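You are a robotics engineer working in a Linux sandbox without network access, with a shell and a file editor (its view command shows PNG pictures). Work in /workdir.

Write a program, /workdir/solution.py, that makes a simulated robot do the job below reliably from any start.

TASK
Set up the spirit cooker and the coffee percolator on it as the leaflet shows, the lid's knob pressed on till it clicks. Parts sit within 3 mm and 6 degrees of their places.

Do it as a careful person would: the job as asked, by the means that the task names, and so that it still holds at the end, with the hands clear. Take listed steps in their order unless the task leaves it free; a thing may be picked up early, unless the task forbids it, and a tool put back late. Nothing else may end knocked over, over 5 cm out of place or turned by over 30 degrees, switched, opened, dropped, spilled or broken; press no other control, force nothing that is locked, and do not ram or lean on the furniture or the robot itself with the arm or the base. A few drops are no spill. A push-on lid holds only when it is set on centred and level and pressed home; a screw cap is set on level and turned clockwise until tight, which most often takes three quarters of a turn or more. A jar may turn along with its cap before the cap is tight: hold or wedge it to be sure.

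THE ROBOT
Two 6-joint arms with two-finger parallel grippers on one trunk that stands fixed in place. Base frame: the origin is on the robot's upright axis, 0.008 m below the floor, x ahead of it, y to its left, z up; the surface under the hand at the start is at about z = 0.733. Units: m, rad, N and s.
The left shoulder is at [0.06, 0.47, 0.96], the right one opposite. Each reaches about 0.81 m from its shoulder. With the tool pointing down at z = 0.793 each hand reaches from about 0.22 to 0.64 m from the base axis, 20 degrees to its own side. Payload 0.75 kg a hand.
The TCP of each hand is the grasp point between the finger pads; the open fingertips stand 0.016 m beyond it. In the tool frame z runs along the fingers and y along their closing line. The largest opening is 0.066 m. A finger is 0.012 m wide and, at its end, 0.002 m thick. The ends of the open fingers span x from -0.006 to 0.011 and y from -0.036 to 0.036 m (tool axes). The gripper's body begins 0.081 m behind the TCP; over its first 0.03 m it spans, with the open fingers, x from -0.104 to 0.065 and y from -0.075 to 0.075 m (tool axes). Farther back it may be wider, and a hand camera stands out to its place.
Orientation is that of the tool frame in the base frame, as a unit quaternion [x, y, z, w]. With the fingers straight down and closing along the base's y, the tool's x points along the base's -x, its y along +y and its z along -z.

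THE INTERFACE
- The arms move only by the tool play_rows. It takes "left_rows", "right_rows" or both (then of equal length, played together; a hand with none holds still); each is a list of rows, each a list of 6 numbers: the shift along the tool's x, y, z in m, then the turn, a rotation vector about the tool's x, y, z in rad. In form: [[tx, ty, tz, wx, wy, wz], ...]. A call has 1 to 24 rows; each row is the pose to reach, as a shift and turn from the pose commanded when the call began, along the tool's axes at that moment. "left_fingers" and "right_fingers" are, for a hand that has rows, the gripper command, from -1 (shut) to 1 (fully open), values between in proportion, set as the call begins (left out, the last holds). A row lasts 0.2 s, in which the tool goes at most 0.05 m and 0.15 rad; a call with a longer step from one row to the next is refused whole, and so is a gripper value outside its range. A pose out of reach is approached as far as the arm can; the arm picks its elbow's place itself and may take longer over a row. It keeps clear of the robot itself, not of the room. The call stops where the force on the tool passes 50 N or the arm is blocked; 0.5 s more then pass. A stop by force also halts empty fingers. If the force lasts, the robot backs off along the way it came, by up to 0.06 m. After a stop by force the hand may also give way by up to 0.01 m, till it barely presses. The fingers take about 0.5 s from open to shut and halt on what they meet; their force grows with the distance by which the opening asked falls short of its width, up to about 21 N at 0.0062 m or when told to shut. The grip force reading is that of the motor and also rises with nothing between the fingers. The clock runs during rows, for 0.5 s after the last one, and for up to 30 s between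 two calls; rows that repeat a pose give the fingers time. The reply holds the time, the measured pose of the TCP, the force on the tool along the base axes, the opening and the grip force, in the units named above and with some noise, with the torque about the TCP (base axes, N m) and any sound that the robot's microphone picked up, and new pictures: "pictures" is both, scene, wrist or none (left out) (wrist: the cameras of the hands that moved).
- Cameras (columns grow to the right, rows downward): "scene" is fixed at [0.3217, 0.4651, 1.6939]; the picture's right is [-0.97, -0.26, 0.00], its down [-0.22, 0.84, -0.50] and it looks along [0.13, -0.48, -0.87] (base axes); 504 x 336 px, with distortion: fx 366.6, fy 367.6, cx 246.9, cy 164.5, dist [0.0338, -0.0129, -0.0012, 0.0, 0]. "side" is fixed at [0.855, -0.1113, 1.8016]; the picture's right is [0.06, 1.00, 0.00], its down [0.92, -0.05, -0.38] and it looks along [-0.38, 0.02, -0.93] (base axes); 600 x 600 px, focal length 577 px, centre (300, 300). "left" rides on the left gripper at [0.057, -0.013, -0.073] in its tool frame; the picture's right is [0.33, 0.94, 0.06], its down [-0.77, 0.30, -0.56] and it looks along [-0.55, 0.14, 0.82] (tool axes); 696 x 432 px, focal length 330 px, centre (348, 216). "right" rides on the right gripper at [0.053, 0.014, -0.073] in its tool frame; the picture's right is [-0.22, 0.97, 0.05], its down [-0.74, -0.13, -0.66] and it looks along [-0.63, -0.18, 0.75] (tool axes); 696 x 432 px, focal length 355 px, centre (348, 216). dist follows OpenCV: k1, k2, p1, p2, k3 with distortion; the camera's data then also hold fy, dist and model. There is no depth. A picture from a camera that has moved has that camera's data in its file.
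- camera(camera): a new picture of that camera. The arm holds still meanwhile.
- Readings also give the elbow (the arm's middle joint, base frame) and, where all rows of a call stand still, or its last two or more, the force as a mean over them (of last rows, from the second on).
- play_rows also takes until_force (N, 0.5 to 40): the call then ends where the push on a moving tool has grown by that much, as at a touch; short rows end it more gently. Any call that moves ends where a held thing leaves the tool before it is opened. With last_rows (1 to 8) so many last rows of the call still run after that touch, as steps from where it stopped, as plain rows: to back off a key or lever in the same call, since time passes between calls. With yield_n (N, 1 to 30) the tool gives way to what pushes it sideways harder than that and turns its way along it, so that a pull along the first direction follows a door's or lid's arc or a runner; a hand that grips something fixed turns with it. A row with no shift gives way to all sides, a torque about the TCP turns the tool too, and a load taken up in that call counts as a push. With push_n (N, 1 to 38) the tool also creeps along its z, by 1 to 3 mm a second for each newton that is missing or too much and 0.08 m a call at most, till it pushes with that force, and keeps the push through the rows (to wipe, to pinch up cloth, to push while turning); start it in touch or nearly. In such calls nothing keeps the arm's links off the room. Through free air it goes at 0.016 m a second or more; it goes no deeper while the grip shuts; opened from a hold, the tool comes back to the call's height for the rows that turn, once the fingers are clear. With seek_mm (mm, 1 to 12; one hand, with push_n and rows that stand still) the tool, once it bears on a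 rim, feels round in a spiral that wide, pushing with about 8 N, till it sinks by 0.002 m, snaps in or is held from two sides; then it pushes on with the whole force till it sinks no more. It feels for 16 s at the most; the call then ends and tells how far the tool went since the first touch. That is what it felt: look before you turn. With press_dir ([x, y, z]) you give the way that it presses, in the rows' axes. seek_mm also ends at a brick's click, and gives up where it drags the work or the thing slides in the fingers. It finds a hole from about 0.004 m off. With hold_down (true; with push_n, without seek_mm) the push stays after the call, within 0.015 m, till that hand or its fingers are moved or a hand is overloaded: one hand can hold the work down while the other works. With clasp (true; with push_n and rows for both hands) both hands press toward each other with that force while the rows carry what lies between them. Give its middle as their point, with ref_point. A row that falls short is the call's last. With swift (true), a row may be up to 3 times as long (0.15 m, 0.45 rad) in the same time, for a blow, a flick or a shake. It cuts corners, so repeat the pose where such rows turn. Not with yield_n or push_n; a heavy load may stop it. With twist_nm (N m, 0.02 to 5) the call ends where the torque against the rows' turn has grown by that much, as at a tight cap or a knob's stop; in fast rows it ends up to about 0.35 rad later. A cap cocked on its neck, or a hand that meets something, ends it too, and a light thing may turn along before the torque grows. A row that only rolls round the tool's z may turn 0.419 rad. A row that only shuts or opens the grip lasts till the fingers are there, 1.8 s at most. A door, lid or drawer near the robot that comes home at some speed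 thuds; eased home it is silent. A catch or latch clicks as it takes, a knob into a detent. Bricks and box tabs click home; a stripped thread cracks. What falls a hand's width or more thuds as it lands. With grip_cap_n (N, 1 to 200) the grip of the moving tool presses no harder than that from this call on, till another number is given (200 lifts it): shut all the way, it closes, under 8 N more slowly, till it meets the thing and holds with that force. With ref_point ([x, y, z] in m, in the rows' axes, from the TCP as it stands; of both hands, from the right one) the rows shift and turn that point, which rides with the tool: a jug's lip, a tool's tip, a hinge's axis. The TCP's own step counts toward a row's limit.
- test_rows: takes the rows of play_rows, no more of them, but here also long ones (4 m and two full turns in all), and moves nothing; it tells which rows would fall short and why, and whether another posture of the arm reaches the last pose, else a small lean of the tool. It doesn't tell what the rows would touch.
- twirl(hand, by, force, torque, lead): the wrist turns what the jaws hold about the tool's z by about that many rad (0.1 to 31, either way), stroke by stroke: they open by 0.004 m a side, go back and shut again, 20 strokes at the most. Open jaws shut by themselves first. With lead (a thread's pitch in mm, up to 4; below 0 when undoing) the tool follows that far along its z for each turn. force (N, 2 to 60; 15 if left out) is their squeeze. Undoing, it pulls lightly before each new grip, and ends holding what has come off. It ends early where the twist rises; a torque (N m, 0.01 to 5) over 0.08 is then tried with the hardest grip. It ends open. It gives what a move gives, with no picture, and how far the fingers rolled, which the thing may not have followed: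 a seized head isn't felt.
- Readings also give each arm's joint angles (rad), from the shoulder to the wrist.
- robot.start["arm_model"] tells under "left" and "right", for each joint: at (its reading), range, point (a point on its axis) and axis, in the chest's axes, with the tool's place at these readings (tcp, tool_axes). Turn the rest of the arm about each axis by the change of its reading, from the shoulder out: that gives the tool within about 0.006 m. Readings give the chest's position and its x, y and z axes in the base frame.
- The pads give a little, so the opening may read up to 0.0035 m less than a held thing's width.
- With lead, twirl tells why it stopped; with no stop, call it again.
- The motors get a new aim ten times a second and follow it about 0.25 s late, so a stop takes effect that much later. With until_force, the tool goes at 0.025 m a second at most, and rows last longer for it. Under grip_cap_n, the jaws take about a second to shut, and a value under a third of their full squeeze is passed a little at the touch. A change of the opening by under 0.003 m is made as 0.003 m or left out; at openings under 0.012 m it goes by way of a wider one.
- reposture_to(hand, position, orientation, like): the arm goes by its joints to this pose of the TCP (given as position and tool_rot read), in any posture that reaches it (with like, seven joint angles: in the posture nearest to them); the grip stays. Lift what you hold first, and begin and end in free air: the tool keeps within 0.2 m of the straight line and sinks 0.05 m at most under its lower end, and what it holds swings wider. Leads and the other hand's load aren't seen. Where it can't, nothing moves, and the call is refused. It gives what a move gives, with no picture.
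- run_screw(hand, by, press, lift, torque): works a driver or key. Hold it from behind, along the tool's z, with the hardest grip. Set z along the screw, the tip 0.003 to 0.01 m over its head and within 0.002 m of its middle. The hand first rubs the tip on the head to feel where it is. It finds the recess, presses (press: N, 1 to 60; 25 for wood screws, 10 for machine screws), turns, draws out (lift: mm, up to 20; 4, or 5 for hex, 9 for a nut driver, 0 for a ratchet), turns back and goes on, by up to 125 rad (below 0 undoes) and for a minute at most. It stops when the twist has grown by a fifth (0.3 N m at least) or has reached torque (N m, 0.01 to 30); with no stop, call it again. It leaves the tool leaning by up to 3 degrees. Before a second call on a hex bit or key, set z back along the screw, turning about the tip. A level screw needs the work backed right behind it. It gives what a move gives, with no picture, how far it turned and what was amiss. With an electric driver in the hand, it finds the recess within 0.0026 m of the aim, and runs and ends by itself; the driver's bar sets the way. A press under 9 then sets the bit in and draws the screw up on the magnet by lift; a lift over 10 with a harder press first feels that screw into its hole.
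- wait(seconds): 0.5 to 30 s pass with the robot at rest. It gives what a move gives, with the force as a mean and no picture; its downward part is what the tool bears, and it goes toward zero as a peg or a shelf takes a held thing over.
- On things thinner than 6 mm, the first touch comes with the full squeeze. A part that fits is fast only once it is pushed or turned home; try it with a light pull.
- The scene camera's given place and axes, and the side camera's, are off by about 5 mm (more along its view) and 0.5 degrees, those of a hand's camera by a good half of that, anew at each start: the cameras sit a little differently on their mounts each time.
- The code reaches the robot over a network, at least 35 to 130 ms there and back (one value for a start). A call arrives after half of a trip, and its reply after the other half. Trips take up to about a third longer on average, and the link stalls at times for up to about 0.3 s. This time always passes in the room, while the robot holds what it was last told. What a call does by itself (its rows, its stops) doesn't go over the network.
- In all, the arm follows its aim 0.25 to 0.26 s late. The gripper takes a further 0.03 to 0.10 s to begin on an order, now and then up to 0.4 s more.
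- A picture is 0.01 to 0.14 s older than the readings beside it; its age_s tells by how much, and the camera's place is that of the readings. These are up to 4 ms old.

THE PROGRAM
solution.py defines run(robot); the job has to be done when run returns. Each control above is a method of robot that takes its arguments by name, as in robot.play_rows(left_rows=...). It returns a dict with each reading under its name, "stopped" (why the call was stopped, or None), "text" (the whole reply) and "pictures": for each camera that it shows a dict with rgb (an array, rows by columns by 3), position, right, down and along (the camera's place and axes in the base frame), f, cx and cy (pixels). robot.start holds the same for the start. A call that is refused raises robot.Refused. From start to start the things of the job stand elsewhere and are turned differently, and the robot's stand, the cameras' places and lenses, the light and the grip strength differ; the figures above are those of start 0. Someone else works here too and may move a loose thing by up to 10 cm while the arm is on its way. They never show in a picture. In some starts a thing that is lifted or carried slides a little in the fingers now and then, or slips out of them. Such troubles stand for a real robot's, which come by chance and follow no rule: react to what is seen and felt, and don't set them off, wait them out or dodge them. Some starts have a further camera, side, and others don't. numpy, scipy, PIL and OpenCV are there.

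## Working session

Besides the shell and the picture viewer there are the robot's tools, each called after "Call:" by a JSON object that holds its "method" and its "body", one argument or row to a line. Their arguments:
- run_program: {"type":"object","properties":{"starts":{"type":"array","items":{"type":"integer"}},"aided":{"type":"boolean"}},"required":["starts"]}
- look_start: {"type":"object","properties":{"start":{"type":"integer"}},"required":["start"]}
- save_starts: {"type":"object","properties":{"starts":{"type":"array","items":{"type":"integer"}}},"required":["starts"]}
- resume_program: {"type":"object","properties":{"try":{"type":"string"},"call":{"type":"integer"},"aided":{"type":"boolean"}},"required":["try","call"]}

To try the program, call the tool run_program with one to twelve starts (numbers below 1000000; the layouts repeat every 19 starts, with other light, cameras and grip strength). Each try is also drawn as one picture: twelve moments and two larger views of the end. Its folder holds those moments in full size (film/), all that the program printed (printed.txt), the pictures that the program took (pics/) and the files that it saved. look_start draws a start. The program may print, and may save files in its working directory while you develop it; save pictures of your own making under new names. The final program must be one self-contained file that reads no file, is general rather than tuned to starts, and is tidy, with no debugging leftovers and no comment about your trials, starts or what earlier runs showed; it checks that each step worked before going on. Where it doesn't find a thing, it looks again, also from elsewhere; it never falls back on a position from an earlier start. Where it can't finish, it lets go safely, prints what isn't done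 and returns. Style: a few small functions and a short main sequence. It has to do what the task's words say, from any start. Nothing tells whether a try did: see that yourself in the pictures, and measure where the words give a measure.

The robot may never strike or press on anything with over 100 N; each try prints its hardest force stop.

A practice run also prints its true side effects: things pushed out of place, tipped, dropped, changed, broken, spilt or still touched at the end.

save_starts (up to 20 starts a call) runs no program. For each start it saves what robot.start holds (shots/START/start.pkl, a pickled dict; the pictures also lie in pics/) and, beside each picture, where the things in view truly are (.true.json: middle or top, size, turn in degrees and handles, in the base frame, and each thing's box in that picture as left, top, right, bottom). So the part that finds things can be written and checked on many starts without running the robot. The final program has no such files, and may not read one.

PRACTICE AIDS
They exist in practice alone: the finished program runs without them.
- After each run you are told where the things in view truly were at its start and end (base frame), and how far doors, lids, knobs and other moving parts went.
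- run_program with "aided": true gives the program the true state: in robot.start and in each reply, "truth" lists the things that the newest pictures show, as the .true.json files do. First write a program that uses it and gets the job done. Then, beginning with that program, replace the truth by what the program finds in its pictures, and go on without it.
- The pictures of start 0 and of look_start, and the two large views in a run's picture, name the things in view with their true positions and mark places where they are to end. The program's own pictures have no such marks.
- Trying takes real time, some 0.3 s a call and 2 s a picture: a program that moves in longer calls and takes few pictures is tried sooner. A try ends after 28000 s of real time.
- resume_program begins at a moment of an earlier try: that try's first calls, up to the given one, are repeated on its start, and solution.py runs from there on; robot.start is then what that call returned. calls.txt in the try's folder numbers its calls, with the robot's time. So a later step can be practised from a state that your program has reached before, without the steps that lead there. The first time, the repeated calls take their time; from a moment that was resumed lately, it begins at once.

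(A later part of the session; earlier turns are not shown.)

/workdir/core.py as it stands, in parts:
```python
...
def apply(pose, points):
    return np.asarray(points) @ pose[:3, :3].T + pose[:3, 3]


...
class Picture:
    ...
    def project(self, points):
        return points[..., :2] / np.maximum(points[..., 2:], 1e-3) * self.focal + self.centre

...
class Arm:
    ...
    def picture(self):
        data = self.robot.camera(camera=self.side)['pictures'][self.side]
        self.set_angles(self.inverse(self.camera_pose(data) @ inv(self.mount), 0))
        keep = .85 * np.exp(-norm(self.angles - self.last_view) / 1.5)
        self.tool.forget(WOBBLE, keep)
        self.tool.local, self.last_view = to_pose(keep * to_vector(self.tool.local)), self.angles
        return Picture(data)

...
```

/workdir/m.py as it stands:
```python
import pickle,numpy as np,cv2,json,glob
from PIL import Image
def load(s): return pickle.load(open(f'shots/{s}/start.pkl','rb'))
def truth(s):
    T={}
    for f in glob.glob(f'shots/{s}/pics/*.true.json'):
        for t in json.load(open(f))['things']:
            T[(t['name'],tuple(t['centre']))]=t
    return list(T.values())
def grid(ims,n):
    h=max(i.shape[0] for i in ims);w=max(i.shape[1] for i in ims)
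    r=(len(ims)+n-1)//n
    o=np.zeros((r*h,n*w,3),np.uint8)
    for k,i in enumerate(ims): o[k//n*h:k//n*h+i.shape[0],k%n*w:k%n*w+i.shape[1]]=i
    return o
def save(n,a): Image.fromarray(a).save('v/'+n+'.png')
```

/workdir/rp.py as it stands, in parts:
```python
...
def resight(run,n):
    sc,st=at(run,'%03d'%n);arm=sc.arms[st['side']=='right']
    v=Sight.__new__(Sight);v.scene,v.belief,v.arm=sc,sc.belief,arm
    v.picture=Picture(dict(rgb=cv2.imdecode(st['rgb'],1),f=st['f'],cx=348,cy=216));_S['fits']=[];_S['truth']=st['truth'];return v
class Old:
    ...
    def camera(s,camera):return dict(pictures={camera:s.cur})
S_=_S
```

```bash
cd /workdir && cat dev.py && cat build.py && cat lg.sh seg.sh && grep -l "left the\|leaves\|slipped\|lost" runs/*/out.txt | head -30
```

```text
# ---- development harness
import pickle as _pk, time as _t, copy as _cp, os as _os, traceback as _tb
np.set_printoptions(suppress=True, linewidth=220)
_F=[None];_S=dict(n=0,looks=0,truth=[],t=0,scene=None,fits=[])
def P_(*a):
    if _F[0] is None:_F[0]=open('out.txt','w');_os.makedirs('L',exist_ok=True)
    print(*a,file=_F[0],flush=True)
def mm_(v,k=1):return (np.asarray(v)*1e3).round(k).tolist()
def tau_(o,h):
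    q=o[h+'_joint angles'][0]*(-1 if h=='left' else 1);r=np.array(o[h+'_position'])-[.06,.47 if h=='left' else -.47,.96]
    return (np.cross(r,o[h+'_force'])+o[h+'_wrist_torque'])@[-np.sin(q),np.cos(q),0]
class Wrap:
    def __init__(s,r):s.r=r;s.start=r.start;s.Refused=r.Refused
    def __deepcopy__(s,m):return None
    def __getattr__(s,n):
        def f(**k):
            o=getattr(s.r,n)(**k);_S['n']+=1
            if o.get('pictures') and 'truth' in o:_S['truth']=o['truth']
            if n!='camera':
                _S['t']=o.get('time_s');h='left' if 'left_rows' in k else 'right'
                ex=[l for l in o['text'].split('\n') if not l.startswith(('left_','right_','time_s','chest','truth','stops so')) and 'allow a turn' not in l]
                if 'time_s' in o:P_('   .',_S['n'],_S['t'],h[0],len(k.get(h+'_rows',[])),mm_(o[h+'_position']),o[h+'_force'],'w',mm_(o[h+'_width']),'S%.1f'%tau_(o,h),*ex)
                _S.setdefault('raw',[]).append((_S['n'],k,{a:b for a,b in o.items() if a.startswith(h) or a=='time_s'}))
            return o
        return f
def state_(sc):
    fr=sc.belief.frames
    return dict(cov=sc.belief.cov.copy(),scale=sc.belief.scale,frames=[(f.local.copy(),f.joint.copy(),fr.index(f.parent) if f.parent else None) for f in fr],
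      parts=[{k:_cp.copy(v) for k,v in vars(p).items() if isinstance(v,(bool,float,int,np.floating,np.integer,np.bool_,np.ndarray))} for p in sc.parts],order=[fr.index(p) for p in sc.parts],
      scene={k:_cp.deepcopy(v) for k,v in vars(sc).items() if k not in('belief','table','arms','parts')},
      arms=[({k:_cp.copy(v) for k,v in vars(a).items() if isinstance(v,(float,int,str,np.ndarray))},sc.parts.index(a.load) if a.load else None) for a in sc.arms])
def restore_(sc,st):
    fr=sc.belief.frames;sc.belief.cov=st['cov'].copy();sc.belief.scale=st['scale'];vars(sc).update(st['scene'])
    for f,(l,j,p) in zip(fr,st['frames']):f.local,f.joint,f.parent=l,j,None if p is None else fr[p]
    if 'order' in st:sc.parts=[fr[i] for i in st['order']]
    for p,d in zip(sc.parts,st['parts']):vars(p).update(d)
    for a,(d,l) in zip(sc.arms,st['arms']):vars(a).update(d);a.load=None if l is None else sc.parts[l]
def true_(p,T):
    c=apply(p.pose,np.array([5.9e-3*(p.kind is POT),0,p.kind.height/2])*p.belief.scale)
    t=min((t for t in T if t['name'].split()[-1]==p.kind.name.split()[-1]),key=lambda t:norm(c-t['centre']),default=None)
    return '' if t is None else ' d%s tilt %.0f/%s'%(mm_(c-t['centre'],0),np.degrees(tilt(p.pose)),t['tilt'])
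def overlay_(v,seen,z=1):
    im=cv2.resize(v.picture.rgb.astype(np.uint8),None,fx=z,fy=z,interpolation=cv2.INTER_CUBIC)
    for p in v.scene.parts:
        if p.score:
            M=inv(v.arm.camera.pose)@p.pose;u=np.int32((v.picture.project(apply(M,v.outline(p.kind,p)(M)[:,:3]))+.5)*z)
            im[u[:,1],u[:,0]]=(0,255,0) if p in seen else (255,0,255) if p.found else (255,0,0)
    return np.ascontiguousarray(im[::-1,::-1])
_study,_track,_fit,_loosen=Sight.study,Sight.track,Picture.fit,Frame.loosen
def fit_(s,*a,**k):
    _S['fit']=_fit(s,*a,**k);return _S['fit']
def loosen_(s,*a,**k):
    _S['loose']=True;return _loosen(s,*a,**k)
def track_(s,p,*a,**k):
    _S['loose']=False;_S['fit']=None;b=inv(s.arm.camera.pose)@p.pose;r=_track(s,p,*a,**k);f=_S['fit']
    if f and f.length:_S['fits'].append((p,r,f.score,f.length,_S['loose'],to_vector(inv(b)@inv(s.arm.camera.pose)@p.pose)))
    return r
def report_(s,T):
    out=[]
    for p,r,sc,ln,lo,d in _S['fits']:
        if r or not p.found or p.parent is not s.scene.table:
            out.append('      %s%d %s %.2f/%d%s'%(p.kind.name.split()[-1],s.scene.parts.index(p),'ok' if r else '--' if p.found else 'LOST',sc,ln,' MOVED'*bool(lo)+(' miss%d'%p.misses if p.misses>0 else ''))+((' step%s'%mm_(d[:3])+' %.1fdeg'%np.degrees(norm(d[3:]))) if r else '')+true_(p,T))
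    return '\n'.join(out)
def study_(s,*a,**k):
    t0=_t.time();st=state_(s.scene);_S['fits']=[];seen=_study(s,*a,**k);n=_S['looks'];_S['looks']+=1
    P_('  look',n,s.arm.side,'call',_S['n'],'%.1fs'%(_t.time()-t0),'scale %.4f table %.4f'%(s.belief.scale,s.scene.table.pose[2,3]),'missing',[p.kind.name for p in s.scene.parts if not p.found]);P_(report_(s,_S['truth']))
    cv2.imwrite('L/%03d.jpg'%n,overlay_(s,seen)[...,::-1],[1,92])
    _pk.dump(dict(state=st,side=s.arm.side,rgb=cv2.imencode('.png',s.picture.rgb.astype(np.uint8))[1],f=s.picture.focal,truth=_S['truth']),open('L/%03d.pkl'%n,'wb'))
    return seen
Sight.track,Picture.fit,Frame.loosen=track_,fit_,loosen_
def _trace(name):
    f=globals()[name]
    def g(*a,**k):
        lab=' '.join(x.kind.name if isinstance(x,Part) else x.side for x in a if isinstance(x,(Part,Arm)));t0=_t.time()
        if name in('assemble','move_base','press_knob','set_aside'):_pk.dump(state_(a[0]),open('L/at%d.pkl'%_S['n'],'wb'))
        P_(name,lab,'call',_S['n'])
        try:r=f(*a,**k)
        except Trouble as e:P_('TROUBLE in',name,e);raise
        if name in('align','lower'):
            pt=a[2]
            P_(' =>',name,mm_(apply(a[0].tool.pose,pt)-apply(a[1],pt)),'rot',mm_(to_vector(inv(a[1])@a[0].tool.pose)[3:],0))
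        if name=='choose_transfer':P_(' =>',r[0].side,'lean %.2f'%tilt(r[1]@DOWN),'%.1fs'%(_t.time()-t0))
        if name=='assemble':P_(' => seat error',mm_(seat_error(*a)))
        return r
    globals()[name]=g
for _n in 'survey align lower pick place let_go move_base assemble view choose_transfer press_knob set_aside inspect lift trim centre climb bring_nearer'.split():
    if _n in globals():_trace(_n)
_run=run
def run(robot):
    Sight.study=study_;t0=_t.time();P_('start')
    w=Wrap(robot)
    if 'RESUME_' in globals():
        import base64,zlib
        st,w.start,_S['n']=_pk.loads(zlib.decompress(base64.b64decode(RESUME_)));init=Scene.__init__
        def init_(s,r):
            init(s,r);restore_(s,st);o=r.wait(seconds=.5)
            for a in s.arms:a.read(o)
            for p,d in zip(s.parts,st['parts']):
                if 'votes' not in d:p.confirmed=True;p.votes[0]=1
        Scene.__init__=init_
    try:_run(w)
    except Exception as e:P_(_tb.format_exc());print('CRASH',repr(e)[:80])
    finally:_pk.dump(_S.get('raw'),open('raw.pkl','wb'));P_('END real %.0fs cpu %.0fs'%(_t.time()-t0,_t.process_time()))
import sys,glob
s='\n'.join(open(f).read().rstrip('\n')+'\n\n' for f in sorted(glob.glob('src/*.py'))).rstrip('\n')+'\n'
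open('core.py','w').write(s)
if len(sys.argv)>1 and sys.argv[1]=='dev':
    s+='\n\n'+open('dev.py').read()
    for f in sys.argv[2:]:
        if '@' not in f:s+='\n\n'+open(f).read();continue
        import pickle,base64,zlib
        run,name,*call=f.split('@');d=glob.glob(f'runs/{run}*')[0];st=pickle.load(open(f'{d}/L/{name}.pkl','rb'))
        start=pickle.load(open('shots/0/start.pkl','rb'))
        for p in start['pictures'].values():del p['rgb']
        s+='\nRESUME_=%r\n'%base64.b64encode(zlib.compress(pickle.dumps((st.get('state',st),start,int(call[0] if call else name[2:])))))
if len(sys.argv)==1 or sys.argv[1]=='dev':open('solution.py','w').write(s)
#!/bin/bash
# lg.sh RUN [from-call to-call]: compact log
f=$(ls -d runs/$1*|head -1)/out.txt
if [ -z "$2" ]; then grep -E "^(TROUBLE|assemble|move_base|press_knob|choose_transfer|END| => (left|right|seat))" $f | cut -c1-150
else awk -v a=$2 -v b=$3 '/^   \. /{n=$2} n>=a&&n<=b' $f | grep -vE "^(align|lower) " | cut -c1-${4:-130}; fi
#!/bin/bash
# seg.sh RUN 'start pattern' 'end pattern' [occurrence] [grep filter]
f=$(ls -d runs/$1|head -1)/out.txt
awk -v a="$2" -v b="$3" -v k=${4:-1} 'on&&$0~b{print;exit} $0~a{n++; if(n==k)on=1} on' $f | grep -vE "^(align|lower) " | grep -E "${5:-.}" | sed -E 's/ scale [0-9.]+ table [0-9.]+//; s/ missing \[\]//; s/, /,/g; s/^ +/ /; s/^ \. ([0-9]+) [0-9.]+/ . \1/' | cut -c1-140
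runs/014_start0/out.txt
runs/018_start3/out.txt
runs/019_start22/out.txt
runs/019_start28/out.txt
runs/021_start37/out.txt
runs/021_start40/out.txt
```

```bash
cd /workdir && grep -h "was stopped" runs/01[4-9]*/out.txt runs/021*/out.txt | cut -c1-200 | sort | uniq -c | sort -rn | head; cat x_drop.py; cat rp.py ov.py
```

```text
      6 TROUBLE in place the right arm was stopped: stopped in row 3 (right hand): the arm was blocked; the commanded pose is now the measured one
      6 TROUBLE in move_base the right arm was stopped: stopped in row 3 (right hand): the arm was blocked; the commanded pose is now the measured one
      4 TROUBLE in view the right arm was stopped: out of reach
      4 TROUBLE in place the right arm was stopped: out of reach
      4 TROUBLE in assemble the right arm was stopped: out of reach
      3 TROUBLE in place the right arm was stopped: stopped in row 3 (right hand): the held thing left the tool; the commanded pose is now the measured one
      2 TROUBLE in set_aside the right arm was stopped: stopped in row 3 (right hand): the held thing left the tool; the commanded pose is now the measured one
      2 TROUBLE in move_base the right arm was stopped: stopped in row 3 (right hand): the held thing left the tool; the commanded pose is now the measured one
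      1 TROUBLE in set_aside the right arm was stopped: stopped in row 6 (right hand): the held thing left the tool; the commanded pose is now the measured one
      1 TROUBLE in place the right arm was stopped: stopped in row 6 (right hand): the held thing left the tool; the commanded pose is now the measured one
def _run(robot):
    sc=Scene(robot);survey(sc);sc.note_table();sc.station=sc.parts[0].pose[:2,3];Sight.search=lambda s,k:[]
    for i in (1,10,7,9,8,2,4):
        p=sc.parts[i]
        try:
            if not p.found:continue
            arm,grip,_=choose_transfer(sc,p,p.pose[None],0);pick(sc,arm,p,grip);lift(arm,.03);arm.rise(.035 if p.kind is REST else .025)
            g=side_spots(sc,p)[0][0];d=(g-p.pose)[:3,3]*[1,1,0]
            if i==2:arm.line(shift(*d)@arm.tool.pose)
            arm.line(shift(*unit(d)*.012)@arm.tool.pose,.006,opening=min(OPEN,arm.width+.012))
            sc.leave(arm,sc.table);arm.rise(.04);p.found=p.confirmed=False;P_('DROPPED',i,_S['looks'])
            for k in range(2):view(sc,arm,p.pose[:3,3],.33-.1*k,lambda ray:8*ray[:,2]+2*ray[:,k])
            P_('TRUTH',[(t['name'][-6:],t['centre'],t['tilt']) for t in _S['truth'] if t['name'].split()[-1]==p.kind.name.split()[-1]])
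        except Trouble as e:
            back_off(sc)
# replay helpers
import sys,time,pickle
from m import *
import subprocess;subprocess.run([sys.executable,'build.py','core'])
exec(open('core.py').read());exec(open('dev.py').read().split('def _trace')[0])
_F[0]=sys.stdout
class Rb:pass
def at(run,name):
    d=sorted(glob.glob(f'runs/{run}*'))[0];st=pickle.load(open(f'{d}/L/{name}.pkl','rb'))
    r=Rb();r.start=load(0);sc=Scene(r);restore_(sc,st.get('state',st));return sc,st
def resight(run,n):
    sc,st=at(run,'%03d'%n);arm=sc.arms[st['side']=='right']
    v=Sight.__new__(Sight);v.scene,v.belief,v.arm=sc,sc.belief,arm
    v.picture=Picture(dict(rgb=cv2.imdecode(st['rgb'],1),f=st['f'],cx=348,cy=216));_S['fits']=[];_S['truth']=st['truth'];return v
class Old:
    def __init__(s,st):s.start=pickle.load(open(f'runs/007_start{st}/start.pkl','rb'));s.log=pickle.load(open(f'runs/007_start{st}/log.pkl','rb'))
    def camera(s,camera):return dict(pictures={camera:s.cur})
S_=_S
import sys
from m import *
d=sorted(glob.glob(f'runs/{sys.argv[1]}*'))[0];ims=[]
for n in sys.argv[2:]:
    im=np.array(Image.open('%s/L/%03d.jpg'%(d,int(n))));cv2.putText(im,n,(5,20),0,.6,(255,255,0),2);ims.append(im)
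save('a',grid(ims,min(2,len(ims))))
```

```bash
cd /workdir && for f in runs/01[2-9]*/out.txt runs/021*/out.txt; do awk -v f=$f '/^pick /{n++; seq=seq" "$3 ($4=="call"?"":$4)} /^   \. /&&/left the tool/{print f, "pick#" n, "t=" $3, seq}' $f; done; ./lg.sh 021_start40 85 110 170
```

```text
runs/014_start0/out.txt pick#8 t=414.9  burner knob base burner potrest potrest potrest windshield
runs/018_start3/out.txt pick#1 t=93.8  basket
runs/019_start22/out.txt pick#8 t=455.7  basket base burner potrest potrest potrest windshield pot
runs/019_start28/out.txt pick#8 t=478.1  burner base burner potrest potrest potrest windshield pot
runs/021_start37/out.txt pick#1 t=116.0  burner
runs/021_start37/out.txt pick#2 t=174.2  burner burner
runs/021_start40/out.txt pick#3 t=164.4  basket base burner
   . 85 146.9 l 3 [443.6, 431.3, 793.5] [-0.3, -0.1, 1.7] w 66.0 S-0.6
   . 86 147.7 l 1 [441.5, 432.1, 788.1] [1.1, -0.1, 2.6] w 66.0 S-1.0
   . 87 148.5 l 1 [440.4, 431.4, 787.1] [-1.2, -0.2, 1.7] w 66.0 S-0.6
 => align [1.7, 0.4, 1.5] rot [1.0, -5.0, 4.0]
  look 15 left call 88 0.2s scale 0.9713 table 0.7214 missing []
      burner1 ok 0.77/2081 step[0.2, 0.2, 1.1] 0.1deg d[2.0, -2.0, 2.0] tilt 0/0
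   . 89 149.7 l 1 [439.7, 431.3, 786.4] [0.4, -0.6, 0.9] w 66.0 S-0.6
 => align [0.8, 0.0, -0.3] rot [3.0, -0.0, 1.0]
   . 90 150.6 l 1 [437.5, 431.5, 780.6] [1.3, 0.7, 2.4] w 66.0 S-0.9
   . 91 151.4 l 1 [436.7, 431.3, 775.2] [1.1, 0.9, 1.9] w 66.0 S-0.7
   . 92 152.2 l 1 [436.6, 430.7, 770.1] [-1.5, 0.9, 2.4] w 66.0 S-0.4
   . 93 153.1 l 1 [436.5, 430.9, 764.3] [-2.4, 1.0, 1.9] w 66.0 S-0.1
 => lower [-2.4, 0.1, -2.7] rot [1.0, 14.0, -2.0]
   . 94 153.9 l 1 [439.0, 430.4, 763.8] [3.4, -0.9, -1.4] w 66.0 S0.0
   . 95 154.7 l 1 [438.9, 429.7, 763.7] [3.5, -0.3, -0.7] w 66.0 S-0.3
   . 96 155.5 l 1 [437.8, 429.6, 763.4] [2.0, 0.0, -2.3] w 66.0 S0.4
   . 97 156.3 l 1 [436.9, 430.2, 763.5] [0.9, -0.1, -3.0] w 66.0 S0.7
   . 98 157.2 l 1 [436.5, 430.4, 763.5] [0.8, -0.5, -3.7] w 66.0 S1.1
   . 99 158.0 l 1 [436.7, 430.7, 764.2] [1.8, -0.5, -3.5] w 66.0 S1.0
   . 100 158.8 l 1 [437.5, 430.9, 764.5] [-1.8, 0.3, -3.3] w 66.0 S1.5
   . 101 159.6 l 1 [438.5, 430.6, 765.4] [2.4, -0.9, -2.4] w 66.0 S0.6
 => align [-0.2, 0.1, -1.6] rot [-1.0, 0.0, -0.0]
   . 102 161.2 l 4 [439.4, 430.4, 765.8] [-0.2, -1.4, 0.6] w 48.0 S-0.4
lift left call 102
   . 103 162.7 l 4 [437.8, 431.6, 793.6] [-0.3, 0.3, -4.7] w 48.0 S1.7
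choose_transfer burner call 103
 => left lean 0.00 0.0s
place left burner base call 103
   . 104 164.4 l 3 [437.1, 432.0, 863.2] [-0.2, -0.4, -0.4] w 0.0 S0.2 stopped in row 3 (left hand): the held thing left the tool; the commanded pose is now the measured 
TROUBLE in place the left arm was stopped: stopped in row 3 (left hand): the held thing left the tool; the commanded pose is now the measured one
TROUBLE in assemble the left arm was stopped: stopped in row 3 (left hand): the held thing left the tool; the commanded pose is now the measured one
   . 105 166.0 l 4 [437.7, 432.5, 863.2] [1.7, 0.4, 0.9] w 12.0 S-0.4
climb left call 105
   . 106 166.9 l 1 [436.1, 432.2, 863.6] [2.3, 0.3, -3.2] w 12.0 S0.9
   . 107 167.7 l 1 [435.9, 432.3, 867.9] [-0.6, 0.3, -3.8] w 12.0 S1.3
   . 108 168.6 l 1 [437.0, 433.3, 873.1] [-0.6, 0.5, -4.0] w 12.0 S1.4
   . 109 169.4 l 1 [437.2, 433.6, 877.1] [-0.4, 0.3, -4.6] w 12.0 S1.6
   . 110 170.2 l 1 [437.6, 433.3, 882.0] [-0.4, -0.9, -3.9] w 12.0 S1.3
```

```bash
cd /workdir && for f in runs/020*/out.txt; do echo $f; grep -E "^(DROPPED|TRUTH)" $f | paste - - | grep -E "DROPPED (1|10|2|4) " | sed -E "s/\[0\.[0-9]+, -?0\.[0-9]+, (0\.[0-9]+)\]/\1/g" | cut -c1-150; done
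```

```text
runs/020_start1/out.txt
DROPPED 1 10	TRUTH [('burner', 0.75, 0)]
DROPPED 10 14	TRUTH [('d knob', 0.74, 0)]
DROPPED 2 29	TRUTH [('t rest', 0.762, 0), ('t rest', 0.754, 0), ('t rest', 0.762, 0)]
DROPPED 4 34	TRUTH [('t rest', 0.762, 0), ('t rest', 0.754, 0), ('t rest', 0.734, 99)]
runs/020_start13/out.txt
DROPPED 1 8	TRUTH [('burner', 0.751, 81)]
DROPPED 10 12	TRUTH [('d knob', 0.735, 179)]
DROPPED 2 29	TRUTH [('t rest', 0.748, 0), ('t rest', 0.755, 0), ('t rest', 0.755, 0)]
DROPPED 4 34	TRUTH [('t rest', 0.748, 0), ('t rest', 0.755, 0), ('t rest', 0.737, 83)]
runs/020_start4/out.txt
DROPPED 1 9	TRUTH [('burner', 0.75, 0)]
DROPPED 10 13	TRUTH [('d knob', 0.74, 0)]
DROPPED 2 30	TRUTH [('t rest', 0.754, 0), ('t rest', 0.762, 0), ('t rest', 0.762, 0)]
DROPPED 4 35	TRUTH [('t rest', 0.754, 0), ('t rest', 0.762, 0), ('t rest', 0.743, 83)]
runs/020_start6/out.txt
DROPPED 1 8	TRUTH [('burner', 0.066, 0)]
DROPPED 10 12	TRUTH [('d knob', 0.731, 90)]
DROPPED 2 29	TRUTH [('t rest', 0.742, 0), ('t rest', 0.749, 0), ('t rest', 0.749, 0)]
DROPPED 4 34	TRUTH [('t rest', 0.742, 0), ('t rest', 0.749, 0), ('t rest', 0.729, 69)]
runs/020_start9/out.txt
DROPPED 1 12	TRUTH [('burner', 0.748, 81)]
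DROPPED 10 16	TRUTH [('d knob', 0.731, 0)]
DROPPED 2 33	TRUTH [('t rest', 0.721, 90), ('t rest', 0.753, 0), ('t rest', 0.753, 0)]
DROPPED 4 38	TRUTH [('t rest', 0.721, 90), ('t rest', 0.753, 0), ('t rest', 0.753, 0)]
```

```bash
cd /workdir && grep -E "^  look|burner1" runs/021_start40/out.txt | sed -n 20,50p | cut -c1-140; python - <<'E'
import pickle,glob
for n in range(15,60):
    st=pickle.load(open('runs/021_start40/L/%03d.pkl'%n,'rb'))
    for t in st['truth']:
        if 'burner' in t['name']:print(n,st['side'],t['centre'],t.get('tilt'),t.get('yaw'),t.get('turn'))
E
python ov.py 021_start40 15 16 17 18
```

```text
      burner1 ok 0.77/2081 step[0.2, 0.2, 1.1] 0.1deg d[2.0, -2.0, 2.0] tilt 0/0
  look 16 left call 116 0.4s scale 0.9714 table 0.7213 missing ['burner']
  look 17 left call 118 1.0s scale 0.9714 table 0.7211 missing ['burner']
  look 18 left call 120 0.3s scale 0.9715 table 0.7209 missing ['burner']
  look 19 left call 123 0.6s scale 0.9713 table 0.7210 missing ['burner']
  look 20 right call 126 0.4s scale 0.9717 table 0.7204 missing ['burner']
  look 21 right call 128 0.3s scale 0.9717 table 0.7204 missing ['burner']
  look 22 left call 130 0.6s scale 0.9716 table 0.7206 missing ['burner']
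  look 23 left call 132 1.6s scale 0.9717 table 0.7207 missing ['burner']
  look 24 right call 136 0.8s scale 0.9719 table 0.7207 missing ['burner']
  look 25 right call 138 0.3s scale 0.9720 table 0.7204 missing ['burner']
  look 26 right call 140 0.4s scale 0.9720 table 0.7203 missing ['burner']
  look 27 left call 142 0.3s scale 0.9720 table 0.7202 missing ['burner']
  look 28 left call 144 0.8s scale 0.9719 table 0.7202 missing ['burner']
  look 29 right call 148 0.1s scale 0.9719 table 0.7202 missing ['burner']
  look 30 left call 150 0.6s scale 0.9718 table 0.7202 missing ['burner']
  look 31 right call 153 0.5s scale 0.9718 table 0.7200 missing ['burner']
  look 32 right call 155 0.3s scale 0.9720 table 0.7201 missing ['burner']
  look 33 left call 159 1.0s scale 0.9723 table 0.7200 missing ['burner']
  look 34 right call 162 0.7s scale 0.9725 table 0.7200 missing ['burner']
  look 35 right call 165 0.2s scale 0.9726 table 0.7200 missing ['burner']
  look 36 left call 168 0.6s scale 0.9726 table 0.7200 missing ['burner']
  look 37 left call 171 0.7s scale 0.9723 table 0.7200 missing ['burner']
  look 38 right call 175 0.4s scale 0.9725 table 0.7199 missing ['burner']
  look 39 right call 177 0.5s scale 0.9725 table 0.7199 missing ['burner']
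  look 40 right call 179 0.2s scale 0.9725 table 0.7199 missing ['burner']
  look 41 left call 183 0.7s scale 0.9725 table 0.7199 missing ['burner']
  look 42 left call 185 0.6s scale 0.9725 table 0.7199 missing ['burner']
  look 43 right call 188 0.1s scale 0.9725 table 0.7199 missing ['burner']
  look 44 left call 191 0.4s scale 0.9725 table 0.7199 missing ['burner']
  look 45 right call 195 0.3s scale 0.9726 table 0.7200 missing ['burner']
15 left [0.435, 0.434, 0.74] 0 -101.0 None
16 left [0.422, 0.472, 0.746] 81 -144.0 None
17 left [0.422, 0.472, 0.746] 81 -144.0 None
18 left [0.422, 0.472, 0.746] 81 -144.0 None
19 left [0.422, 0.472, 0.746] 81 -144.0 None
20 right [0.422, 0.472, 0.746] 81 -144.0 None
21 right [0.422, 0.472, 0.746] 81 -144.0 None
22 left [0.422, 0.472, 0.746] 81 -144.0 None
23 left [0.422, 0.472, 0.746] 81 -144.0 None
24 right [0.422, 0.472, 0.746] 81 -144.0 None
25 right [0.422, 0.472, 0.746] 81 -144.0 None
26 right [0.422, 0.472, 0.746] 81 -144.0 None
27 left [0.422, 0.472, 0.746] 81 -144.0 None
28 left [0.422, 0.472, 0.746] 81 -144.0 None
29 right [0.422, 0.472, 0.746] 81 -144.0 None
30 left [0.422, 0.472, 0.746] 81 -144.0 None
31 right [0.422, 0.472, 0.746] 81 -144.0 None
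32 right [0.422, 0.472, 0.746] 81 -144.0 None
33 left [0.422, 0.472, 0.746] 81 -144.0 None
34 right [0.422, 0.472, 0.746] 81 -144.0 None
35 right [0.422, 0.472, 0.746] 81 -144.0 None
36 left [0.422, 0.472, 0.746] 81 -144.0 None
37 left [0.422, 0.472, 0.746] 81 -144.0 None
38 right [0.422, 0.472, 0.746] 81 -144.0 None
39 right [0.422, 0.472, 0.746] 81 -144.0 None
40 right [0.422, 0.472, 0.746] 81 -144.0 None
41 left [0.422, 0.472, 0.746] 81 -144.0 None
42 left [0.422, 0.472, 0.746] 81 -144.0 None
43 right [0.422, 0.472, 0.746] 81 -144.0 None
44 left [0.422, 0.472, 0.746] 81 -144.0 None
45 right [0.422, 0.472, 0.746] 81 -144.0 None
46 right [0.422, 0.472, 0.746] 81 -144.0 None
47 left [0.422, 0.472, 0.746] 81 -144.0 None
48 left [0.422, 0.472, 0.746] 81 -144.0 None
49 left [0.422, 0.472, 0.746] 81 -144.0 None
50 left [0.422, 0.472, 0.746] 81 -144.0 None
51 right [0.422, 0.472, 0.746] 81 -144.0 None
52 right [0.422, 0.472, 0.746] 81 -144.0 None
53 left [0.422, 0.472, 0.746] 81 -144.0 None
54 left [0.422, 0.472, 0.746] 81 -144.0 None
55 right [0.422, 0.472, 0.746] 81 -144.0 None
56 left [0.422, 0.472, 0.746] 81 -144.0 None
57 left [0.422, 0.472, 0.746] 81 -144.0 None
58 left [0.422, 0.472, 0.746] 81 -144.0 None
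59 left [0.422, 0.472, 0.746] 81 -144.0 None
```

View /workdir/v/a.png

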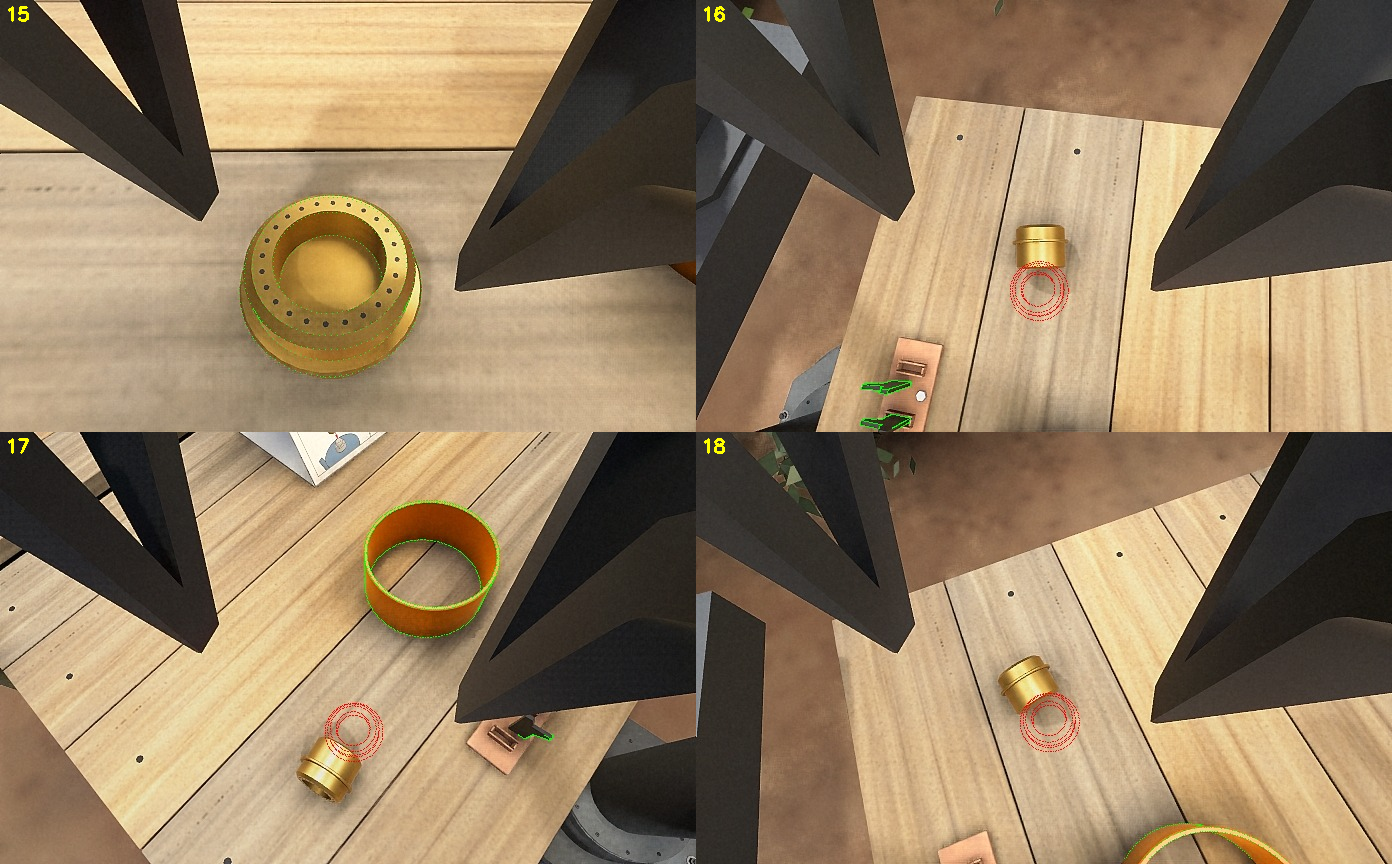

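```bash
cd /workdir && cat m.py ed.py && python - <<'E'
import json,glob
print({(t['name'],t.get('tilt')) for f in glob.glob('shots/*/**/*.true.json',recursive=True) for t in (lambda j:j if isinstance(j,list) else j.get('things',j))(json.load(open(f))) if t.get('tilt')})
E
cat > tc.py <<'E'
from rp import *
ims=[]
for run,ns,nm in [('020_start13',(12,13),'knob'),('020_start6',(12,13),'knob'),('020_start9',(33,34),'rest'),('020_start1/',(34,35),'rest'),('020_start13',(34,35),'rest'),('020_start4',(35,36),'rest'),('020_start6',(34,35),'rest'),('020_start9',(12,13),'burner')]:
  for n in ns:
    v=resight(run,n);t=max((t for t in S_['truth'] if t['name'].endswith(nm)),key=lambda t:t['tilt'])
    u=np.int32(v.picture.project(apply(inv(v.arm.camera.pose),t['centre'])));im=np.pad(v.picture.rgb.astype(np.uint8),((60,60),(60,60),(0,0)))[u[1]:u[1]+120,u[0]:u[0]+120]
    ims.append(cv2.resize(im,None,fx=2.6,fy=2.6,interpolation=cv2.INTER_CUBIC))
save('a',grid(ims,4))
E
python tc.py
```

```text
import pickle,numpy as np,cv2,json,glob
from PIL import Image
def load(s): return pickle.load(open(f'shots/{s}/start.pkl','rb'))
def truth(s):
    T={}
    for f in glob.glob(f'shots/{s}/pics/*.true.json'):
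        for t in json.load(open(f))['things']:
            T[(t['name'],tuple(t['centre']))]=t
    return list(T.values())
def grid(ims,n):
    h=max(i.shape[0] for i in ims);w=max(i.shape[1] for i in ims)
    r=(len(ims)+n-1)//n
    o=np.zeros((r*h,n*w,3),np.uint8)
    for k,i in enumerate(ims): o[k//n*h:k//n*h+i.shape[0],k%n*w:k%n*w+i.shape[1]]=i
    return o
def save(n,a): Image.fromarray(a).save('v/'+n+'.png')
def sub(f,a,b):
    import glob
    f=glob.glob(f'src/{f}*')[0] if not f.endswith('.py') else f
    s=open(f).read();assert s.count(a)==1,(f,a,s.count(a));open(f,'w').write(s.replace(a,b))
set()Traceback (most recent call last):
  File "/workdir/tc.py", line 5, in <module>
    v=resight(run,n);t=max((t for t in S_['truth'] if t['name'].endswith(nm)),key=lambda t:t['tilt'])
  File "/workdir/rp.py", line 12, in resight
    sc,st=at(run,'%03d'%n);arm=sc.arms[st['side']=='right']
          ~~^^^^^^^^^^^^^^
  File "/workdir/rp.py", line 9, in at
    d=sorted(glob.glob(f'runs/{run}*'))[0];st=pickle.load(open(f'{d}/L/{name}.pkl','rb'))
                                                          ~~~~^^^^^^^^^^^^^^^^^^^^^^^^^^
FileNotFoundError: [Errno 2] No such file or directory: 'runs/020_start1/L/L/034.pkl'
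```

View /workdir/v/a.png

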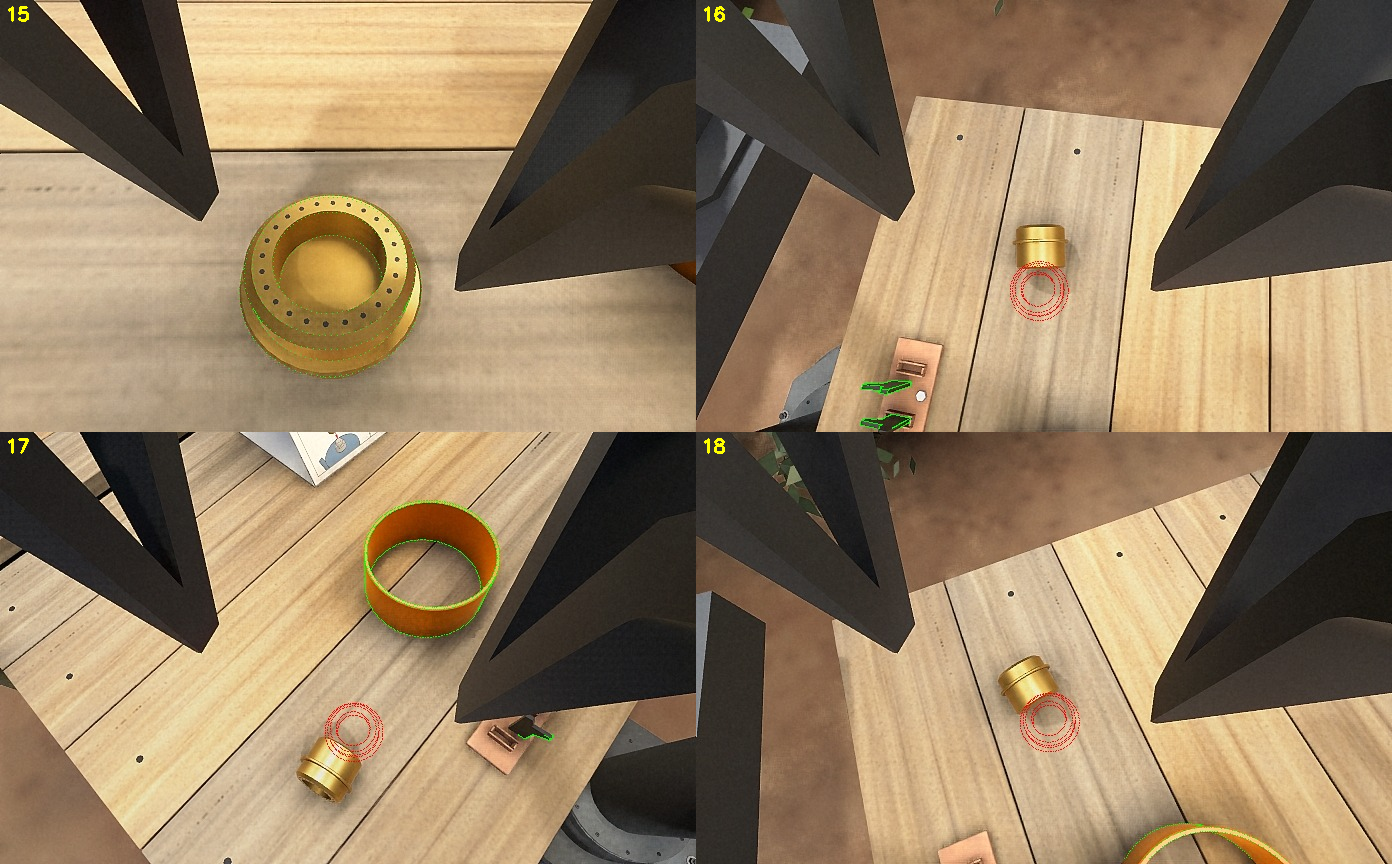

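```bash
cd /workdir && sed -i "s#020_start1/#020_start1#" tc.py && python tc.py
```

```text
(no output)
```

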